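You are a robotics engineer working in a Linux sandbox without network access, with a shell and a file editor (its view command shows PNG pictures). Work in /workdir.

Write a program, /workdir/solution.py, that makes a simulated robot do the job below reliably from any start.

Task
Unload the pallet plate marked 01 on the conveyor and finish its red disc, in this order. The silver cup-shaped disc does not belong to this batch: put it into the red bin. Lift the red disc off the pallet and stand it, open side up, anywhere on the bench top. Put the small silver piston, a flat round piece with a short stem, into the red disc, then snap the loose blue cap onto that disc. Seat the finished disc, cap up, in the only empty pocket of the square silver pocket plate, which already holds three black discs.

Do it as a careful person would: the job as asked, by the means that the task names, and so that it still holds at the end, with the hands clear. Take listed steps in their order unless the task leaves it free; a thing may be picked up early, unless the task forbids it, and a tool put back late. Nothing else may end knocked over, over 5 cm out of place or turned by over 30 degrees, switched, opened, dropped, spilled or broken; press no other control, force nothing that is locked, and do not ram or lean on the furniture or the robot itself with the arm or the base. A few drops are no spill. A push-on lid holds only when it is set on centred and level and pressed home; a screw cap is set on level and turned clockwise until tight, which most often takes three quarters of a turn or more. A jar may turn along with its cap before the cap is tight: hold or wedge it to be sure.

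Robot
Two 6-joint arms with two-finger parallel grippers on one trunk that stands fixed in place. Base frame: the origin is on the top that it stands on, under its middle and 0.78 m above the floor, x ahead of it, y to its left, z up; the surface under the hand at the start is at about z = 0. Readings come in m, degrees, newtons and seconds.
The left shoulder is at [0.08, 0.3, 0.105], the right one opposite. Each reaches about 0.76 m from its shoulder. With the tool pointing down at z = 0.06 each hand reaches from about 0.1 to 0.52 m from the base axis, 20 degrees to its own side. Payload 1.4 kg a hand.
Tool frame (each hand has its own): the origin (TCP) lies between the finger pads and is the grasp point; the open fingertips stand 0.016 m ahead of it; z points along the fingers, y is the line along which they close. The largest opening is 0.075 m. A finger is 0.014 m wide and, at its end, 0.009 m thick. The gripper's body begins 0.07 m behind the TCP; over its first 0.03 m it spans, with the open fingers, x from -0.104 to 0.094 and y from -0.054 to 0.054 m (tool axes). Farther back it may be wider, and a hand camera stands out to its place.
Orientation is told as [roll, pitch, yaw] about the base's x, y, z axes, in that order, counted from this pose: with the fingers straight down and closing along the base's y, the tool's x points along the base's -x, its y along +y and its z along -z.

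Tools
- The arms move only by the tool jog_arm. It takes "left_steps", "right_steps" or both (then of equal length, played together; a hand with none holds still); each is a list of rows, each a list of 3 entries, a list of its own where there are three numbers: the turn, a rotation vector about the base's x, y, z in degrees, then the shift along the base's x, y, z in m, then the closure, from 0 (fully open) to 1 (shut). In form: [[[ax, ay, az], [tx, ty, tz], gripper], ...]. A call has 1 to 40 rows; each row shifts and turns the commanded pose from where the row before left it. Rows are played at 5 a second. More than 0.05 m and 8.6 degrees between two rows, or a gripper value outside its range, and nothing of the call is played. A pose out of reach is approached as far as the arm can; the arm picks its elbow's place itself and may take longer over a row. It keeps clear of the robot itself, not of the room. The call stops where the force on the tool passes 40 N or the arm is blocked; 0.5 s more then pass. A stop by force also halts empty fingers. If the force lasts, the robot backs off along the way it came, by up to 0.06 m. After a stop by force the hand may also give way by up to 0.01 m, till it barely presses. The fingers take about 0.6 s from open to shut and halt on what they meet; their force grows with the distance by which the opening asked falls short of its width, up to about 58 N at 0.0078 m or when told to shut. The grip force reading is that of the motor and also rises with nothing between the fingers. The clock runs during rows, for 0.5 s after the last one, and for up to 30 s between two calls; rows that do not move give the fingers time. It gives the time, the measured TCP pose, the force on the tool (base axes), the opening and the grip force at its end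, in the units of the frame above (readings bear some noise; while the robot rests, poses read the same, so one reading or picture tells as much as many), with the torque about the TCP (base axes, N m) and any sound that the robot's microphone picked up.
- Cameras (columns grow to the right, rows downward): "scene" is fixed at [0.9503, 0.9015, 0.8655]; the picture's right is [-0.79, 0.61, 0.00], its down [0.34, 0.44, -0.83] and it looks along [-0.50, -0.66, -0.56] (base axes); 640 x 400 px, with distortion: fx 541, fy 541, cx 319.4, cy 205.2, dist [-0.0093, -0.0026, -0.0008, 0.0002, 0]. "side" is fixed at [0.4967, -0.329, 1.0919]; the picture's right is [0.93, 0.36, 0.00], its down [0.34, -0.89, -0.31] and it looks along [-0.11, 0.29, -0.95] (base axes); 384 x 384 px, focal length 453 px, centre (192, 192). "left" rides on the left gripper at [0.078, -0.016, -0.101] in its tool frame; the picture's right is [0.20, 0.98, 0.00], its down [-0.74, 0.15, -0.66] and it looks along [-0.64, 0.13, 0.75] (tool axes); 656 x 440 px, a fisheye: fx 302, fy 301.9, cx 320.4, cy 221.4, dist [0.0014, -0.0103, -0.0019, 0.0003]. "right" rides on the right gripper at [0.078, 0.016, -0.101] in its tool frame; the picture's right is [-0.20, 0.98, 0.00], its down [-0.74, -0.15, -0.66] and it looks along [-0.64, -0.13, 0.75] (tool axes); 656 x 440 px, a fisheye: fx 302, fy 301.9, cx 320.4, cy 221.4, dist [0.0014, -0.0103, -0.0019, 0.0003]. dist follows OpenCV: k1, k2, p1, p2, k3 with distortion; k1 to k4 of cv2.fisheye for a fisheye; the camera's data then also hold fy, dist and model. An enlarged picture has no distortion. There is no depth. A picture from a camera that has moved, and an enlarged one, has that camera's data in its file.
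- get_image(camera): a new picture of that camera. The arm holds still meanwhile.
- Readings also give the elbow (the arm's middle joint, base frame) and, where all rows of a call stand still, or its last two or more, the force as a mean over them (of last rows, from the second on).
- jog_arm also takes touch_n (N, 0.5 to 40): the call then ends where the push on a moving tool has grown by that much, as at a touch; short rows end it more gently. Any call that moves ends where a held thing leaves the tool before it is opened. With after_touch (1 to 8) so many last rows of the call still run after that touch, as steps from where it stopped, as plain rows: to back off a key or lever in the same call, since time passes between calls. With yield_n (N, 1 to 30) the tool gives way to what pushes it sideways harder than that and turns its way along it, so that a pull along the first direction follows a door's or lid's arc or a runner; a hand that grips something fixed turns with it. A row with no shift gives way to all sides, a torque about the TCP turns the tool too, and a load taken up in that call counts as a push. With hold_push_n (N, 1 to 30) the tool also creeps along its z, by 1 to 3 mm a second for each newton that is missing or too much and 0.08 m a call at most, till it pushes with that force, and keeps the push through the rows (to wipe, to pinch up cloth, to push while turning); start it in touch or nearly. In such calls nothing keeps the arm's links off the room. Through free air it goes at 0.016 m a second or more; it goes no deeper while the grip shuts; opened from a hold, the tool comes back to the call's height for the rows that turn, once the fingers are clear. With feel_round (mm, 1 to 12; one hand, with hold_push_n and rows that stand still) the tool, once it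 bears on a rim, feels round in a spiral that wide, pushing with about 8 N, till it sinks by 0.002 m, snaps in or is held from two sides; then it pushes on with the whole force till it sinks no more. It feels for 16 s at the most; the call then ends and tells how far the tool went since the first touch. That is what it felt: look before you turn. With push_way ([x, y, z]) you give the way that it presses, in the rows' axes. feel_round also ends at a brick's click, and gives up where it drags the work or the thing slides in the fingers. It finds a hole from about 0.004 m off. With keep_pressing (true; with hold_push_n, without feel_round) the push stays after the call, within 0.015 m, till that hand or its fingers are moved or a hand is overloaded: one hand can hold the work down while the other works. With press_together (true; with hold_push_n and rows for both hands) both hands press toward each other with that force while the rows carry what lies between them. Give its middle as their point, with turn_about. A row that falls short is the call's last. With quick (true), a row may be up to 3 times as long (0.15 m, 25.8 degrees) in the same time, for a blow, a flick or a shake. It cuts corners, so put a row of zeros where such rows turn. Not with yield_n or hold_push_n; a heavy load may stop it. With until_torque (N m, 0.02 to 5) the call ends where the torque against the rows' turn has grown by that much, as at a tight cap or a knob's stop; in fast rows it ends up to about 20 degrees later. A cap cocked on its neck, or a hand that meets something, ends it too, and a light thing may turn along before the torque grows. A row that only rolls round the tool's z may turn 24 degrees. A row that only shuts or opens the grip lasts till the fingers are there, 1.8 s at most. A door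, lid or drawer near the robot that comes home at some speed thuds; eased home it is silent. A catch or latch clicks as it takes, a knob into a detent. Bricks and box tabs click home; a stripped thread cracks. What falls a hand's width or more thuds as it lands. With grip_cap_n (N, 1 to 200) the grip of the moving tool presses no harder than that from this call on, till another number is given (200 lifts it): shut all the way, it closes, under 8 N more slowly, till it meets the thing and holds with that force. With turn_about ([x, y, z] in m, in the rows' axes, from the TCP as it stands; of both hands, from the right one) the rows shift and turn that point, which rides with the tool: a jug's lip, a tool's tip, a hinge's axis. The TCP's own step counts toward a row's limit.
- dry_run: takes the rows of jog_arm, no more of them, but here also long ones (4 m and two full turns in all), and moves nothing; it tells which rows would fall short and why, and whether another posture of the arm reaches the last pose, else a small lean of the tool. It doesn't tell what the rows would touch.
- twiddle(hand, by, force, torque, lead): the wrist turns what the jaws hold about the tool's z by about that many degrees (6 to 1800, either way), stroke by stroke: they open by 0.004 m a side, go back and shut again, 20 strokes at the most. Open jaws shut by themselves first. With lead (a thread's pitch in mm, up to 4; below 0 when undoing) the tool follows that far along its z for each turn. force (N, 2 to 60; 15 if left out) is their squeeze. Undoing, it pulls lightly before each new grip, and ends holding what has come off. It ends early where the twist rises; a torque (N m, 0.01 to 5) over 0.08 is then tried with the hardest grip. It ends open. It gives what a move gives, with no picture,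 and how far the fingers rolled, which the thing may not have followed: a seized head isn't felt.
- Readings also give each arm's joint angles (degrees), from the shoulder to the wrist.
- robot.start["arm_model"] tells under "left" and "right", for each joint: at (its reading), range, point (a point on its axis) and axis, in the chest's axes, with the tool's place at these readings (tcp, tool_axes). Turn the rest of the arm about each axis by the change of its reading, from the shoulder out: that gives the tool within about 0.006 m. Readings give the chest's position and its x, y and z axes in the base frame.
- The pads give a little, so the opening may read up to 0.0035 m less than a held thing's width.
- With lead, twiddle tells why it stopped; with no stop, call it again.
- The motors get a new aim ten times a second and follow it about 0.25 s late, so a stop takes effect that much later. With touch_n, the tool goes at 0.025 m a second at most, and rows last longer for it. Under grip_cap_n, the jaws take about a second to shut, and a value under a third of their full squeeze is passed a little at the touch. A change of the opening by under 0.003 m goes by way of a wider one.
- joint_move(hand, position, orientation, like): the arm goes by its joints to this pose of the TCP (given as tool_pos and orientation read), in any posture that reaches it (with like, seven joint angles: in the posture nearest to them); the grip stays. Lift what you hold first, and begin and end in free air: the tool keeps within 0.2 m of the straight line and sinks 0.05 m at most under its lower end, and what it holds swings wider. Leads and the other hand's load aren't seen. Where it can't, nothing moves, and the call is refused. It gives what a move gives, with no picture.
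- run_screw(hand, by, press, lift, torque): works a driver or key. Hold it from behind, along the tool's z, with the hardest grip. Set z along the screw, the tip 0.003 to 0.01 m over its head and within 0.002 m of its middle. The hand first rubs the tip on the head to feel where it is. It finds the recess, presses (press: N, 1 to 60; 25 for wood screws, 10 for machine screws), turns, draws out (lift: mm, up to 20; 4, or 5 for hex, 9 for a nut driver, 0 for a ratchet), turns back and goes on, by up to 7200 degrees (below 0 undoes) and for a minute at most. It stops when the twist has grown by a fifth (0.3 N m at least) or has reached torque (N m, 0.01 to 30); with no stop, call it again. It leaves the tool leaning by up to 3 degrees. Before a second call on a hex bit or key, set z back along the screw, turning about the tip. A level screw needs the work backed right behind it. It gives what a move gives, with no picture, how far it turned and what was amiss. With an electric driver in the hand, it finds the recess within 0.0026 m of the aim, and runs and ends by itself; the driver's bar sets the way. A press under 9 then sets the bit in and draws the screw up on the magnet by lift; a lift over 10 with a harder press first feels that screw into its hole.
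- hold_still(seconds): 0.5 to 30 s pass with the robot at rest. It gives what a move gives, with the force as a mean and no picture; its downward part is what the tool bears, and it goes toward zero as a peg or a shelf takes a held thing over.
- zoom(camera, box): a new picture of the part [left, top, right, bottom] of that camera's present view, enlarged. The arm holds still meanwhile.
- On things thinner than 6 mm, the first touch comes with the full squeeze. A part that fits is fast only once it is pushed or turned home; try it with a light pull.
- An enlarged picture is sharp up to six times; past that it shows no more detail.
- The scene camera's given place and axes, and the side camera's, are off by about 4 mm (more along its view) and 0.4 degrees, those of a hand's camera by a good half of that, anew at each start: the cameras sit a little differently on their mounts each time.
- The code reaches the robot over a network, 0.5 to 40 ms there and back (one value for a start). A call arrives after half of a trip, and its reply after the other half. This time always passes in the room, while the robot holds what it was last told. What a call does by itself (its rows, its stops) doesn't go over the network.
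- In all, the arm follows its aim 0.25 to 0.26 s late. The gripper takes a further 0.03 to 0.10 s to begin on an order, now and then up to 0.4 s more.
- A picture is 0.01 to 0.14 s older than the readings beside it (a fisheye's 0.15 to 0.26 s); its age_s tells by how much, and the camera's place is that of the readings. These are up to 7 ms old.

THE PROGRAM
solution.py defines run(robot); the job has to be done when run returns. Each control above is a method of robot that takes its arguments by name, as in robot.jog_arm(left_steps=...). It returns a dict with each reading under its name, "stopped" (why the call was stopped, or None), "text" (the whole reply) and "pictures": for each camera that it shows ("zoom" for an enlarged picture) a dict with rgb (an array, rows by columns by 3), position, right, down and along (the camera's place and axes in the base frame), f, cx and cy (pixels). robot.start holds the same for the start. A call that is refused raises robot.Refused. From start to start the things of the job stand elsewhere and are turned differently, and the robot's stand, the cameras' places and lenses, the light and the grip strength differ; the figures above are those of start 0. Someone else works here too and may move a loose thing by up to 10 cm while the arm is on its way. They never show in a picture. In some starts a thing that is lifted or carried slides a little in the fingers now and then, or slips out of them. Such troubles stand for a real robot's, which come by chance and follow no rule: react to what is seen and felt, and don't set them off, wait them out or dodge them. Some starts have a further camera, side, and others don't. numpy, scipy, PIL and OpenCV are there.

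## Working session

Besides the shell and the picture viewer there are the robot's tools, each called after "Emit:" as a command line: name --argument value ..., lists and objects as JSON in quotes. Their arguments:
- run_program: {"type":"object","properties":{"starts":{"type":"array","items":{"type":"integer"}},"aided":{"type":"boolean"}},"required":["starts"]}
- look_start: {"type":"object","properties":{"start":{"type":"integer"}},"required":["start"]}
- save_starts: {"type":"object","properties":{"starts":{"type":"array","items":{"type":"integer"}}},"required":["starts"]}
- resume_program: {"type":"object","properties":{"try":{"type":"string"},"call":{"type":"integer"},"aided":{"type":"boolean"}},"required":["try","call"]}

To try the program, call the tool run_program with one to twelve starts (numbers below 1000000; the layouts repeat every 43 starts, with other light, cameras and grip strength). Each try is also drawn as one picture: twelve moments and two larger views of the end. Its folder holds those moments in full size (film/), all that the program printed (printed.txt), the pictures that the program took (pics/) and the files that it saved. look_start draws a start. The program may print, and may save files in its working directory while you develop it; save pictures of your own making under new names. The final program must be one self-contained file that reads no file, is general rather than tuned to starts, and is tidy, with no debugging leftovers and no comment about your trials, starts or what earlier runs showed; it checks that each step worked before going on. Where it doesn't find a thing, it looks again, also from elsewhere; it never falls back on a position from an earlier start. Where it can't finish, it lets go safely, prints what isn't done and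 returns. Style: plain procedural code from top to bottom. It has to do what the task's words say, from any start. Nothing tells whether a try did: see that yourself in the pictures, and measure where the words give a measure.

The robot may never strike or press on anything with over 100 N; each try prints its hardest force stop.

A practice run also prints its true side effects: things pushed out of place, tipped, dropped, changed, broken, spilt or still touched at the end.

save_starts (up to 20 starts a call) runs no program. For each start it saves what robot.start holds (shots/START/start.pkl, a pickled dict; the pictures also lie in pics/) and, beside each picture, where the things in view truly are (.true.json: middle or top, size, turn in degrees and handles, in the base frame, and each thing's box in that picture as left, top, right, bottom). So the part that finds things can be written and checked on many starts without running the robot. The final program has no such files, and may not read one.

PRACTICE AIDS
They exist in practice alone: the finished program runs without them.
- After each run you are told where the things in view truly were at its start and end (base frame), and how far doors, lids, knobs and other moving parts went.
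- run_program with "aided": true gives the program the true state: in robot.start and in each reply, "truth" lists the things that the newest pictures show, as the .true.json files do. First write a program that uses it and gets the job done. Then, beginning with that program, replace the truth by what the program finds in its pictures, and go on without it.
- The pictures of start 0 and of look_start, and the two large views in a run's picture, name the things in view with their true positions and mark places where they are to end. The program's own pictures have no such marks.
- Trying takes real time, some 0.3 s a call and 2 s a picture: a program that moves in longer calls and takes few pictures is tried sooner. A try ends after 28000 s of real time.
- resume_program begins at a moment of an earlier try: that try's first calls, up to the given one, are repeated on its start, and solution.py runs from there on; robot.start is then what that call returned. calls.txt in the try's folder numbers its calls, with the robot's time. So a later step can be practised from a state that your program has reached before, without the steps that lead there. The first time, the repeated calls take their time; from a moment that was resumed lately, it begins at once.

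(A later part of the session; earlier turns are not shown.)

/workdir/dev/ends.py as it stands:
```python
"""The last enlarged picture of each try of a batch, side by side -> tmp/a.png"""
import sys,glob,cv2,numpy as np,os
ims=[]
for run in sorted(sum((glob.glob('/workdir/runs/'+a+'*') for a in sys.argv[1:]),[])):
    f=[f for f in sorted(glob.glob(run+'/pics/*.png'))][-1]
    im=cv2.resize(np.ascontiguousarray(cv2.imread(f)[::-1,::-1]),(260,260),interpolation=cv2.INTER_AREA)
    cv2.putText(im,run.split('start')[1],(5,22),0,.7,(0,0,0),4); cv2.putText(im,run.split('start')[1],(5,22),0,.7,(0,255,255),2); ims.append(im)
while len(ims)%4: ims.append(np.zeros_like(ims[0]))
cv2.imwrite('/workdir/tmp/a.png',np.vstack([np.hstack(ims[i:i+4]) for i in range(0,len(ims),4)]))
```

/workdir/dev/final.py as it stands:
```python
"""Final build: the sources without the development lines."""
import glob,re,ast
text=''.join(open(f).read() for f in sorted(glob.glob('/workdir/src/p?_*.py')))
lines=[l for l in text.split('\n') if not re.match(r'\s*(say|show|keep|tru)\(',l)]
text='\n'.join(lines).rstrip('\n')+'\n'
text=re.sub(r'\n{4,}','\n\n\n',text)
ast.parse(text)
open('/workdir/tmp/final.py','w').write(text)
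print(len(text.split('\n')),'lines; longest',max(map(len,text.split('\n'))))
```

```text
truly, parts that move: conveyor stop button slides from 0 (shut) to 4 (open) mm: -0 at the start, -0 to -0 on the way, -0 at the end; conveyor start button slides from 0 (shut) to 4 (open) mm: -0 at the start, -0 to -0 on the way, -0 at the end; emergency stop slides from 0 (shut) to 8 (open) mm: 0 at the start, 0 to 0 on the way, 0 at the end; belt speed dial turns from -45 (shut) to 45 (open) degrees: 0 at the start, 0 to 0 on the way, 0 at the end; destination switch turns from -45 (shut) to 45 (open) degrees: -45 at the start, -45 to -45 on the way, -45 at the end; main switch turns from 0 (shut) to 90 (open) degrees: 90 at the start, 90 to 90 on the way, 90 at the end; pallet gate slides from 0 (shut) to 24 (open) mm: 0 at the start, 0 to 0 on the way, 0 at the end; measure button slides from 0 (shut) to 4 (open) mm: -0 at the start, -0 to -0 on the way, -0 at the end
Trying again: put the piston into the red disc
Trying again: put the piston into the red disc

start 1039: the program ran to its end; ended at 371 s after 219 calls; force stops 0; side effects: none; picture: runs/068_start1039/film.png
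truly, at the start (base frame, m): disc middle [0.564, -0.065, 0.161], turned 0.0 degrees; rejects bin middle [0.546, -0.24, 0.025], turned 0.0 degrees; disc middle [0.564, 0.061, 0.161], turned 0.0 degrees; work bench top [0.225, 0.35, 0.0], turned 0.0 degrees; piston middle [0.396, 0.22, 0.008], turned -156.0 degrees; silver plate second pocket top [0.523, 0.073, 0.008], turned 0.0 degrees; conveyor stop button middle [0.432, 0.349, 0.06], slid to -0.0 (shut 0.0, open 0.004); emergency stop middle [0.49, 0.349, 0.081], slid to 0.0 (shut 0.0, open 0.008); conveyor start button middle [0.432, 0.388, 0.06], slid to -0.0 (shut 0.0, open 0.004); belt speed dial middle [0.441, 0.435, 0.064], turned to 0.0 degrees (shut -45.0, open 45.0); cap middle [0.426, -0.12, 0.004], turned 0.0 degrees; destination switch middle [0.443, 0.503, 0.064], turned to -45.0 degrees (shut -45.0, open 45.0); main switch middle [0.496, 0.503, 0.064], turned to 90.0 degrees (shut 0.0, open 90.0); parts scale middle [0.588, -0.4, 0.009], turned 0.0 degrees; disc tray middle [0.265, 0.5, 0.008], turned 0.0 degrees; cap middle [0.589, 0.073, 0.031], turned 0.0 degrees
truly, at the end (base frame, m): disc middle [0.538, -0.236, 0.016], turned -3.0 degrees; rejects bin middle [0.546, -0.24, 0.025], turned 0.0 degrees; disc middle [0.522, 0.072, 0.021], turned 59.0 degrees; work bench top [0.225, 0.35, 0.0], turned 0.0 degrees; piston middle [0.521, 0.072, 0.021], turned -151.0 degrees; silver plate second pocket top [0.523, 0.073, 0.008], turned 0.0 degrees; disc tray middle [0.265, 0.5, 0.008], turned 0.0 degrees; belt speed dial middle [0.441, 0.435, 0.064], turned to 0.0 degrees (shut -45.0, open 45.0); conveyor start button middle [0.432, 0.388, 0.06], slid to -0.0 (shut 0.0, open 0.004); destination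 switch middle [0.443, 0.503, 0.064], turned to -45.0 degrees (shut -45.0, open 45.0); conveyor stop button middle [0.432, 0.349, 0.06], slid to -0.0 (shut 0.0, open 0.004); pallet gate middle [0.471, 0.6, 0.135], slid to 0.0 (shut 0.0, open 0.024); emergency stop middle [0.49, 0.349, 0.081], slid to 0.0 (shut 0.0, open 0.008); main switch middle [0.496, 0.503, 0.064], turned to 90.0 degrees (shut 0.0, open 90.0); parts scale middle [0.588, -0.4, 0.009], turned 0.0 degrees
truly, parts that move: conveyor stop button slides from 0 (shut) to 4 (open) mm: -0 at the start, -0 to -0 on the way, -0 at the end; emergency stop slides from 0 (shut) to 8 (open) mm: 0 at the start, 0 to 0 on the way, 0 at the end; conveyor start button slides from 0 (shut) to 4 (open) mm: -0 at the start, -0 to -0 on the way, -0 at the end; belt speed dial turns from -45 (shut) to 45 (open) degrees: 0 at the start, 0 to 0 on the way, 0 at the end; destination switch turns from -45 (shut) to 45 (open) degrees: -45 at the start, -45 to -45 on the way, -45 at the end; main switch turns from 0 (shut) to 90 (open) degrees: 90 at the start, 90 to 90 on the way, 90 at the end; pallet gate slides from 0 (shut) to 24 (open) mm: 0 at the start, 0 to 0 on the way, 0 at the end; measure button slides from 0 (shut) to 4 (open) mm: -0 at the start, -0 to -0 on the way, -0 at the end
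Slipped from the fingers: silver disc
Trying again: put the silver disc into the red bin

start 1040: the program ran to its end; ended at 338 s after 201 calls; force stops 0; side effects: none; picture: runs/068_start1040/film.png
truly, at the start (base frame, m): disc middle [0.564, -0.065, 0.161], turned 0.0 degrees; rejects bin middle [0.412, -0.277, 0.025], turned -70.0 degrees; disc middle [0.564, 0.061, 0.161], turned 0.0 degrees; work bench top [0.225, 0.35, 0.0], turned 0.0 degrees; piston middle [0.42, 0.16, 0.008], turned -77.0 degrees; silver plate second pocket top [0.347, 0.022, 0.008], turned 0.0 degrees; conveyor stop button middle [0.432, 0.349, 0.06], slid to -0.0 (shut 0.0, open 0.004); emergency stop middle [0.49, 0.349, 0.081], slid to 0.0 (shut 0.0, open 0.008); conveyor start button middle [0.432, 0.388, 0.06], slid to -0.0 (shut 0.0, open 0.004); belt speed dial middle [0.441, 0.435, 0.064], turned to 0.0 degrees (shut -45.0, open 45.0); destination switch middle [0.443, 0.503, 0.064], turned to -45.0 degrees (shut -45.0, open 45.0); cap middle [0.25, -0.171, 0.004], turned 0.0 degrees; main switch middle [0.496, 0.503, 0.064], turned to 90.0 degrees (shut 0.0, open 90.0); parts scale middle [0.588, -0.4, 0.009], turned 0.0 degrees; disc tray middle [0.265, 0.5, 0.008], turned 0.0 degrees; disc middle [0.413, -0.044, 0.019], turned 0.0 degrees
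truly, at the end (base frame, m): disc middle [0.4, -0.272, 0.016], turned -83.0 degrees; rejects bin middle [0.409, -0.279, 0.025], turned -70.0 degrees; disc middle [0.347, 0.023, 0.021], turned 48.0 degrees; work bench top [0.225, 0.35, 0.0], turned 0.0 degrees; piston middle [0.346, 0.022, 0.021], turned -103.0 degrees; silver plate second pocket top [0.347, 0.022, 0.008], turned 0.0 degrees; disc tray middle [0.265, 0.5, 0.008], turned 0.0 degrees; belt speed dial middle [0.441, 0.435, 0.064], turned to 0.0 degrees (shut -45.0, open 45.0); conveyor start button middle [0.432, 0.388, 0.06], slid to -0.0 (shut 0.0, open 0.004); destination switch middle [0.443, 0.503, 0.064], turned to -45.0 degrees (shut -45.0, open 45.0); conveyor stop button middle [0.432, 0.349, 0.06], slid to -0.0 (shut 0.0, open 0.004); pallet gate middle [0.471, 0.6, 0.135], slid to 0.0 (shut 0.0, open 0.024); emergency stop middle [0.49, 0.349, 0.081], slid to 0.0 (shut 0.0, open 0.008); main switch middle [0.496, 0.503, 0.064], turned to 90.0 degrees (shut 0.0, open 90.0); parts scale middle [0.588, -0.4, 0.009], turned 0.0 degrees
truly, parts that move: conveyor stop button slides from 0 (shut) to 4 (open) mm: -0 at the start, -0 to -0 on the way, -0 at the end; emergency stop slides from 0 (shut) to 8 (open) mm: 0 at the start, 0 to 0 on the way, 0 at the end; conveyor start button slides from 0 (shut) to 4 (open) mm: -0 at the start, -0 to -0 on the way, -0 at the end; belt speed dial turns from -45 (shut) to 45 (open) degrees: 0 at the start, 0 to 0 on the way, 0 at the end; destination switch turns from -45 (shut) to 45 (open) degrees: -45 at the start, -45 to -45 on the way, -45 at the end; main switch turns from 0 (shut) to 90 (open) degrees: 90 at the start, 90 to 90 on the way, 90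 at the end; pallet gate slides from 0 (shut) to 24 (open) mm: 0 at the start, 0 to 0 on the way, 0 at the end; measure button slides from 0 (shut) to 4 (open) mm: -0 at the start, -0 to -0 on the way, -0 at the end

start 1041: the program ran to its end; ended at 308 s after 197 calls; force stops 0; side effects: none; picture: runs/068_start1041/film.png
truly, at the start (base frame, m): disc middle [0.564, 0.035, 0.161], turned 0.0 degrees; rejects bin middle [0.216, -0.159, 0.025], turned -134.0 degrees; disc middle [0.564, 0.161, 0.161], turned 0.0 degrees; work bench top [0.225, 0.45, 0.0], turned 0.0 degrees; piston middle [0.256, 0.392, 0.008], turned -75.0 degrees; silver plate second pocket top [0.286, 0.173, 0.008], turned 0.0 degrees; cap middle [0.352, 0.173, 0.031], turned 0.0 degrees; conveyor stop button middle [0.432, 0.449, 0.06], slid to -0.0 (shut 0.0, open 0.004); disc middle [0.352, 0.173, 0.019], turned 0.0 degrees; emergency stop middle [0.49, 0.449, 0.081], slid to 0.0 (shut 0.0, open 0.008); conveyor start button middle [0.432, 0.488, 0.06], slid to -0.0 (shut 0.0, open 0.004); pocket plate middle [0.319, 0.14, 0.008], turned 0.0 degrees; parts scale middle [0.588, -0.3, 0.009], turned 0.0 degrees; disc middle [0.352, 0.107, 0.019], turned 0.0 degrees; disc middle [0.286, 0.107, 0.019], turned 0.0 degrees; belt speed dial middle [0.441, 0.535, 0.064], turned to 0.0 degrees (shut -45.0, open 45.0)
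truly, at the end (base frame, m): disc middle [0.213, -0.159, 0.016], turned -14.0 degrees; rejects bin middle [0.216, -0.159, 0.025], turned -134.0 degrees; disc middle [0.284, 0.173, 0.021], turned -10.0 degrees; work bench top [0.225, 0.45, 0.0], turned 0.0 degrees; piston middle [0.284, 0.174, 0.021], turned -130.0 degrees; silver plate second pocket top [0.286, 0.173, 0.008], turned 0.0 degrees; disc tray middle [0.265, 0.6, 0.008], turned 0.0 degrees; conveyor stop button middle [0.432, 0.449, 0.06], slid to -0.0 (shut 0.0, open 0.004); conveyor start button middle [0.432, 0.488, 0.06], slid to -0.0 (shut 0.0, open 0.004); belt speed dial middle [0.441, 0.535, 0.064], turned to 0.0 degrees (shut -45.0, open 45.0); emergency stop middle [0.49, 0.449, 0.081], slid to 0.0 (shut 0.0, open 0.008); destination switch middle [0.443, 0.603, 0.064], turned to -45.0 degrees (shut -45.0, open 45.0); cap middle [0.284, 0.173, 0.033], turned 25.0 degrees; cap middle [0.352, 0.173, 0.031], turned 0.0 degrees; disc middle [0.352, 0.173, 0.019], turned 0.0 degrees; main switch middle [0.496, 0.603, 0.064], turned to 90.0 degrees (shut 0.0, open 90.0)
truly, parts that move: conveyor stop button slides from 0 (shut) to 4 (open) mm: -0 at the start, -0 to -0 on the way, -0 at the end; emergency stop slides from 0 (shut) to 8 (open) mm: 0 at the start, 0 to 0 on the way, 0 at the end; conveyor start button slides from 0 (shut) to 4 (open) mm: -0 at the start, -0 to -0 on the way, -0 at the end; belt speed dial turns from -45 (shut) to 45 (open) degrees: 0 at the start, 0 to 0 on the way, 0 at the end; parts scale tare button slides from 0 (shut) to 2 (open) mm: -0 at the start, -0 to -0 on the way, -0 at the end; destination switch turns from -45 (shut) to 45 (open) degrees: -45 at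 the start, -45 to -45 on the way, -45 at the end; main switch turns from 0 (shut) to 90 (open) degrees: 90 at the start, 90 to 90 on the way, 90 at the end

start 1042: the program ran to its end; ended at 455 s after 238 calls; force stops 0; side effects: none; picture: runs/068_start1042/film.png
truly, at the start (base frame, m): disc middle [0.564, -0.015, 0.161], turned 0.0 degrees; rejects bin middle [0.302, -0.265, 0.025], turned 123.0 degrees; disc middle [0.564, 0.111, 0.161], turned 0.0 degrees; work bench top [0.225, 0.4, 0.0], turned 0.0 degrees; piston middle [0.339, 0.34, 0.008], turned -172.0 degrees; silver plate second pocket top [0.347, 0.158, 0.008], turned 0.0 degrees; conveyor stop button middle [0.432, 0.399, 0.06], slid to -0.0 (shut 0.0, open 0.004); emergency stop middle [0.49, 0.399, 0.081], slid to 0.0 (shut 0.0, open 0.008); conveyor start button middle [0.432, 0.438, 0.06], slid to -0.0 (shut 0.0, open 0.004); cap middle [0.413, 0.158, 0.031], turned 0.0 degrees; disc middle [0.413, 0.158, 0.019], turned 0.0 degrees; belt speed dial middle [0.441, 0.485, 0.064], turned to 0.0 degrees (shut -45.0, open 45.0); pocket plate middle [0.38, 0.125, 0.008], turned 0.0 degrees; parts scale middle [0.588, -0.35, 0.009], turned 0.0 degrees; disc middle [0.413, 0.092, 0.019], turned 0.0 degrees; disc middle [0.347, 0.092, 0.019], turned 0.0 degrees
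truly, at the end (base frame, m): disc middle [0.298, -0.268, 0.016], turned -23.0 degrees; rejects bin middle [0.302, -0.265, 0.025], turned 123.0 degrees; disc middle [0.346, 0.158, 0.021], turned -11.0 degrees; work bench top [0.225, 0.4, 0.0], turned 0.0 degrees; piston middle [0.346, 0.159, 0.021], turned 138.0 degrees; silver plate second pocket top [0.347, 0.158, 0.008], turned 0.0 degrees; disc tray middle [0.265, 0.55, 0.008], turned 0.0 degrees; conveyor start button middle [0.432, 0.438, 0.06], slid to -0.0 (shut 0.0, open 0.004); conveyor stop button middle [0.432, 0.399, 0.06], slid to -0.0 (shut 0.0, open 0.004); belt speed dial middle [0.441, 0.485, 0.064], turned to 0.0 degrees (shut -45.0, open 45.0); destination switch middle [0.443, 0.553, 0.064], turned to -45.0 degrees (shut -45.0, open 45.0); emergency stop middle [0.49, 0.399, 0.081], slid to 0.0 (shut 0.0, open 0.008); main switch middle [0.496, 0.553, 0.064], turned to 90.0 degrees (shut 0.0, open 90.0); cap middle [0.346, 0.158, 0.033], turned 34.0 degrees; cap middle [0.413, 0.158, 0.031], turned 0.0 degrees; disc middle [0.413, 0.158, 0.019], turned 0.0 degrees
truly, parts that move: conveyor stop button slides from 0 (shut) to 4 (open) mm: -0 at the start, -0 to -0 on the way, -0 at the end; emergency stop slides from 0 (shut) to 8 (open) mm: 0 at the start, 0 to 0 on the way, 0 at the end; conveyor start button slides from 0 (shut) to 4 (open) mm: -0 at the start, -0 to -0 on the way, -0 at the end; belt speed dial turns from -45 (shut) to 45 (open) degrees: 0 at the start, 0 to 0 on the way, 0 at the end; parts scale tare button slides from 0 (shut) to 2 (open) mm: -0 at the start, -0 to -0 on the way, -0 at the end; destination switch turns from -45 (shut) to 45 (open) degrees: -45 at the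 start, -45 to -45 on the way, -45 at the end; main switch turns from 0 (shut) to 90 (open) degrees: 90 at the start, 90 to 90 on the way, 90 at the end; pallet gate slides from 0 (shut) to 24 (open) mm: 0 at the start, 0 to 0 on the way, 0 at the end
Slipped from the fingers: silver disc
Trying again: put the silver disc into the red bin

start 1043: the program ran to its end; ended at 422 s after 256 calls; force stops 0; side effects: none; picture: runs/068_start1043/film.png
truly, at the start (base frame, m): disc middle [0.564, -0.115, 0.161], turned 0.0 degrees; rejects bin middle [0.424, -0.369, 0.025], turned -91.0 degrees; disc middle [0.564, 0.011, 0.161], turned 0.0 degrees; work bench top [0.225, 0.3, 0.0], turned 0.0 degrees; piston middle [0.331, 0.123, 0.008], turned 127.0 degrees; silver plate second pocket top [0.402, 0.023, 0.008], turned 0.0 degrees; conveyor stop button middle [0.432, 0.299, 0.06], slid to -0.0 (shut 0.0, open 0.004); conveyor start button middle [0.432, 0.338, 0.06], slid to -0.0 (shut 0.0, open 0.004); emergency stop middle [0.49, 0.299, 0.081], slid to 0.0 (shut 0.0, open 0.008); belt speed dial middle [0.441, 0.385, 0.064], turned to 0.0 degrees (shut -45.0, open 45.0); destination switch middle [0.443, 0.453, 0.064], turned to -45.0 degrees (shut -45.0, open 45.0); main switch middle [0.496, 0.453, 0.064], turned to 90.0 degrees (shut 0.0, open 90.0); cap middle [0.305, -0.17, 0.004], turned 0.0 degrees; disc tray middle [0.265, 0.45, 0.008], turned 0.0 degrees; pallet gate middle [0.471, 0.55, 0.135], slid to 0.0 (shut 0.0, open 0.024); parts scale middle [0.588, -0.45, 0.009], turned 0.0 degrees
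truly, at the end (base frame, m): disc middle [0.413, -0.368, 0.016], turned -26.0 degrees; rejects bin middle [0.424, -0.369, 0.025], turned -91.0 degrees; disc middle [0.401, 0.022, 0.021], turned 8.0 degrees; work bench top [0.225, 0.3, 0.0], turned 0.0 degrees; piston middle [0.401, 0.022, 0.021], turned 68.0 degrees; silver plate second pocket top [0.402, 0.023, 0.008], turned 0.0 degrees; disc tray middle [0.265, 0.45, 0.008], turned 0.0 degrees; destination switch middle [0.443, 0.453, 0.064], turned to -45.0 degrees (shut -45.0, open 45.0); belt speed dial middle [0.441, 0.385, 0.064], turned to 0.0 degrees (shut -45.0, open 45.0); conveyor start button middle [0.432, 0.338, 0.06], slid to -0.0 (shut 0.0, open 0.004); pallet gate middle [0.471, 0.55, 0.135], slid to 0.0 (shut 0.0, open 0.024); conveyor stop button middle [0.432, 0.299, 0.06], slid to -0.0 (shut 0.0, open 0.004); measure button middle [0.336, 0.66, 0.027], slid to -0.0 (shut 0.0, open 0.004); main switch middle [0.496, 0.453, 0.064], turned to 90.0 degrees (shut 0.0, open 90.0); emergency stop middle [0.49, 0.299, 0.081], slid to 0.0 (shut 0.0, open 0.008); parts scale middle [0.588, -0.45, 0.009], turned 0.0 degrees
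truly, parts that move: conveyor stop button slides from 0 (shut) to 4 (open) mm: -0 at the start, -0 to -0 on the way, -0 at the end; conveyor start button slides from 0 (shut) to 4 (open) mm: -0 at the start, -0 to -0 on the way, -0 at the end; emergency stop slides from 0 (shut) to 8 (open) mm: 0 at the start, 0 to 0 on the way, 0 at the end; belt speed dial turns from -45 (shut) to 45 (open) degrees: 0 at the start, 0 to 0 on the way, 0 at the end; destination switch turns from -45 (shut) to 45 (open) degrees: -45 at the start, -45 to -45 on the way, -45 at the end; main switch turns from 0 (shut) to 90 (open) degrees: 90 at the start, 90 to 90 on the way, 90 at the end; pallet gate slides from 0 (shut) to 24 (open) mm: 0 at the start, 0 to 0 on the way, 0 at the end; measure button slides from 0 (shut) to 4 (open) mm: -0 at the start, -0 to -0 on the way, -0 at the end
Trying again: put the silver disc into the red bin
Trying again: put the piston into the red disc
```

```bash
cd /workdir && python dev/ends.py 068 && for d in runs/068_start*; do echo "$d: $(tr '\n' '|' < $d/printed.txt)"; done; md5sum solution.py; grep -n "open(\|pickle\|truth\|imwrite\|\.save(" solution.py | head
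```

```text
runs/068_start1032: Trying again: snap the loose cap onto the red disc|
runs/068_start1033: Trying again: put the piston into the red disc|
runs/068_start1034: Trying again: put the piston into the red disc|
runs/068_start1035: 
runs/068_start1036: 
runs/068_start1037: 
runs/068_start1038: Trying again: put the piston into the red disc|Trying again: put the piston into the red disc|
runs/068_start1039: Slipped from the fingers: silver disc|Trying again: put the silver disc into the red bin|
runs/068_start1040: 
runs/068_start1041: 
runs/068_start1042: Slipped from the fingers: silver disc|Trying again: put the silver disc into the red bin|
runs/068_start1043: Trying again: put the silver disc into the red bin|Trying again: put the piston into the red disc|
a7e596fd93a56a2ea70d585f6c79532f  solution.py
```

View /workdir/tmp/a.png

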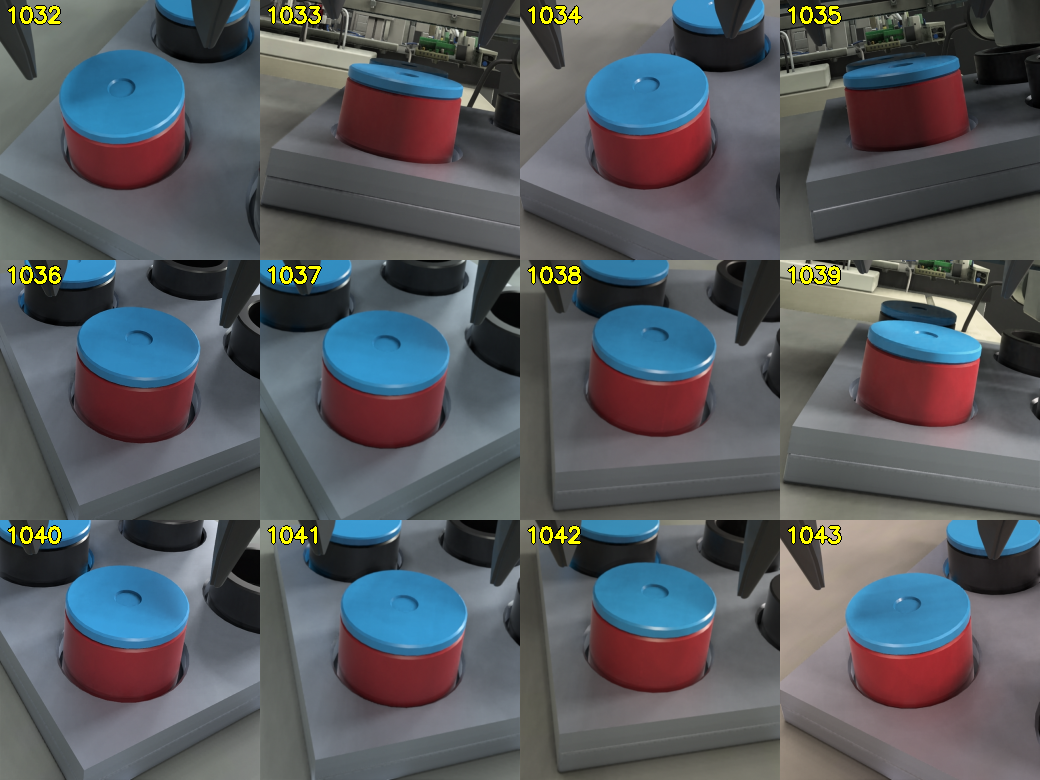

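```bash
cd /workdir && for d in runs/067_start* runs/068_start*; do s=$(grep -c '^Slipped' $d/printed.txt); t=$(grep -c '^Trying again' $d/printed.txt); n=$(grep -ci 'not done' $d/printed.txt); echo "$d slips=$s retries=$t notdone=$n"; done | awk '{print; split($2,a,"="); split($3,b,"="); S+=a[2]; if(a[2]>0)ST++; R+=b[2]-a[2]; if(b[2]-a[2]>0)RT++} END{print "slips",S,"in",ST,"tries; other retries",R,"in",RT,"tries"}'; ls runs/068_start1040; python dev/lint.py | tail -3; python -m py_compile solution.py && echo compiled
```

```text
runs/067_start1020 slips=0 retries=3 notdone=0
runs/067_start1021 slips=0 retries=1 notdone=0
runs/067_start1022 slips=0 retries=0 notdone=0
runs/067_start1023 slips=0 retries=0 notdone=0
runs/067_start1024 slips=0 retries=0 notdone=0
runs/067_start1025 slips=0 retries=0 notdone=0
runs/067_start1026 slips=0 retries=0 notdone=0
runs/067_start1027 slips=1 retries=2 notdone=0
runs/067_start1028 slips=0 retries=1 notdone=0
runs/067_start1029 slips=3 retries=3 notdone=0
runs/067_start1030 slips=1 retries=1 notdone=0
runs/067_start1031 slips=2 retries=2 notdone=0
runs/068_start1032 slips=0 retries=1 notdone=0
runs/068_start1033 slips=0 retries=1 notdone=0
runs/068_start1034 slips=0 retries=1 notdone=0
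runs/068_start1035 slips=0 retries=0 notdone=0
runs/068_start1036 slips=0 retries=0 notdone=0
runs/068_start1037 slips=0 retries=0 notdone=0
runs/068_start1038 slips=0 retries=2 notdone=0
runs/068_start1039 slips=1 retries=1 notdone=0
runs/068_start1040 slips=0 retries=0 notdone=0
runs/068_start1041 slips=0 retries=0 notdone=0
runs/068_start1042 slips=1 retries=1 notdone=0
runs/068_start1043 slips=0 retries=2 notdone=0
slips 9 in 6 tries; other retries 13 in 1 tries
calls.txt
film
film.png
pics
printed.txt
solution.py
unused top: []
job attrs unused []
long lines 0
compiled
```

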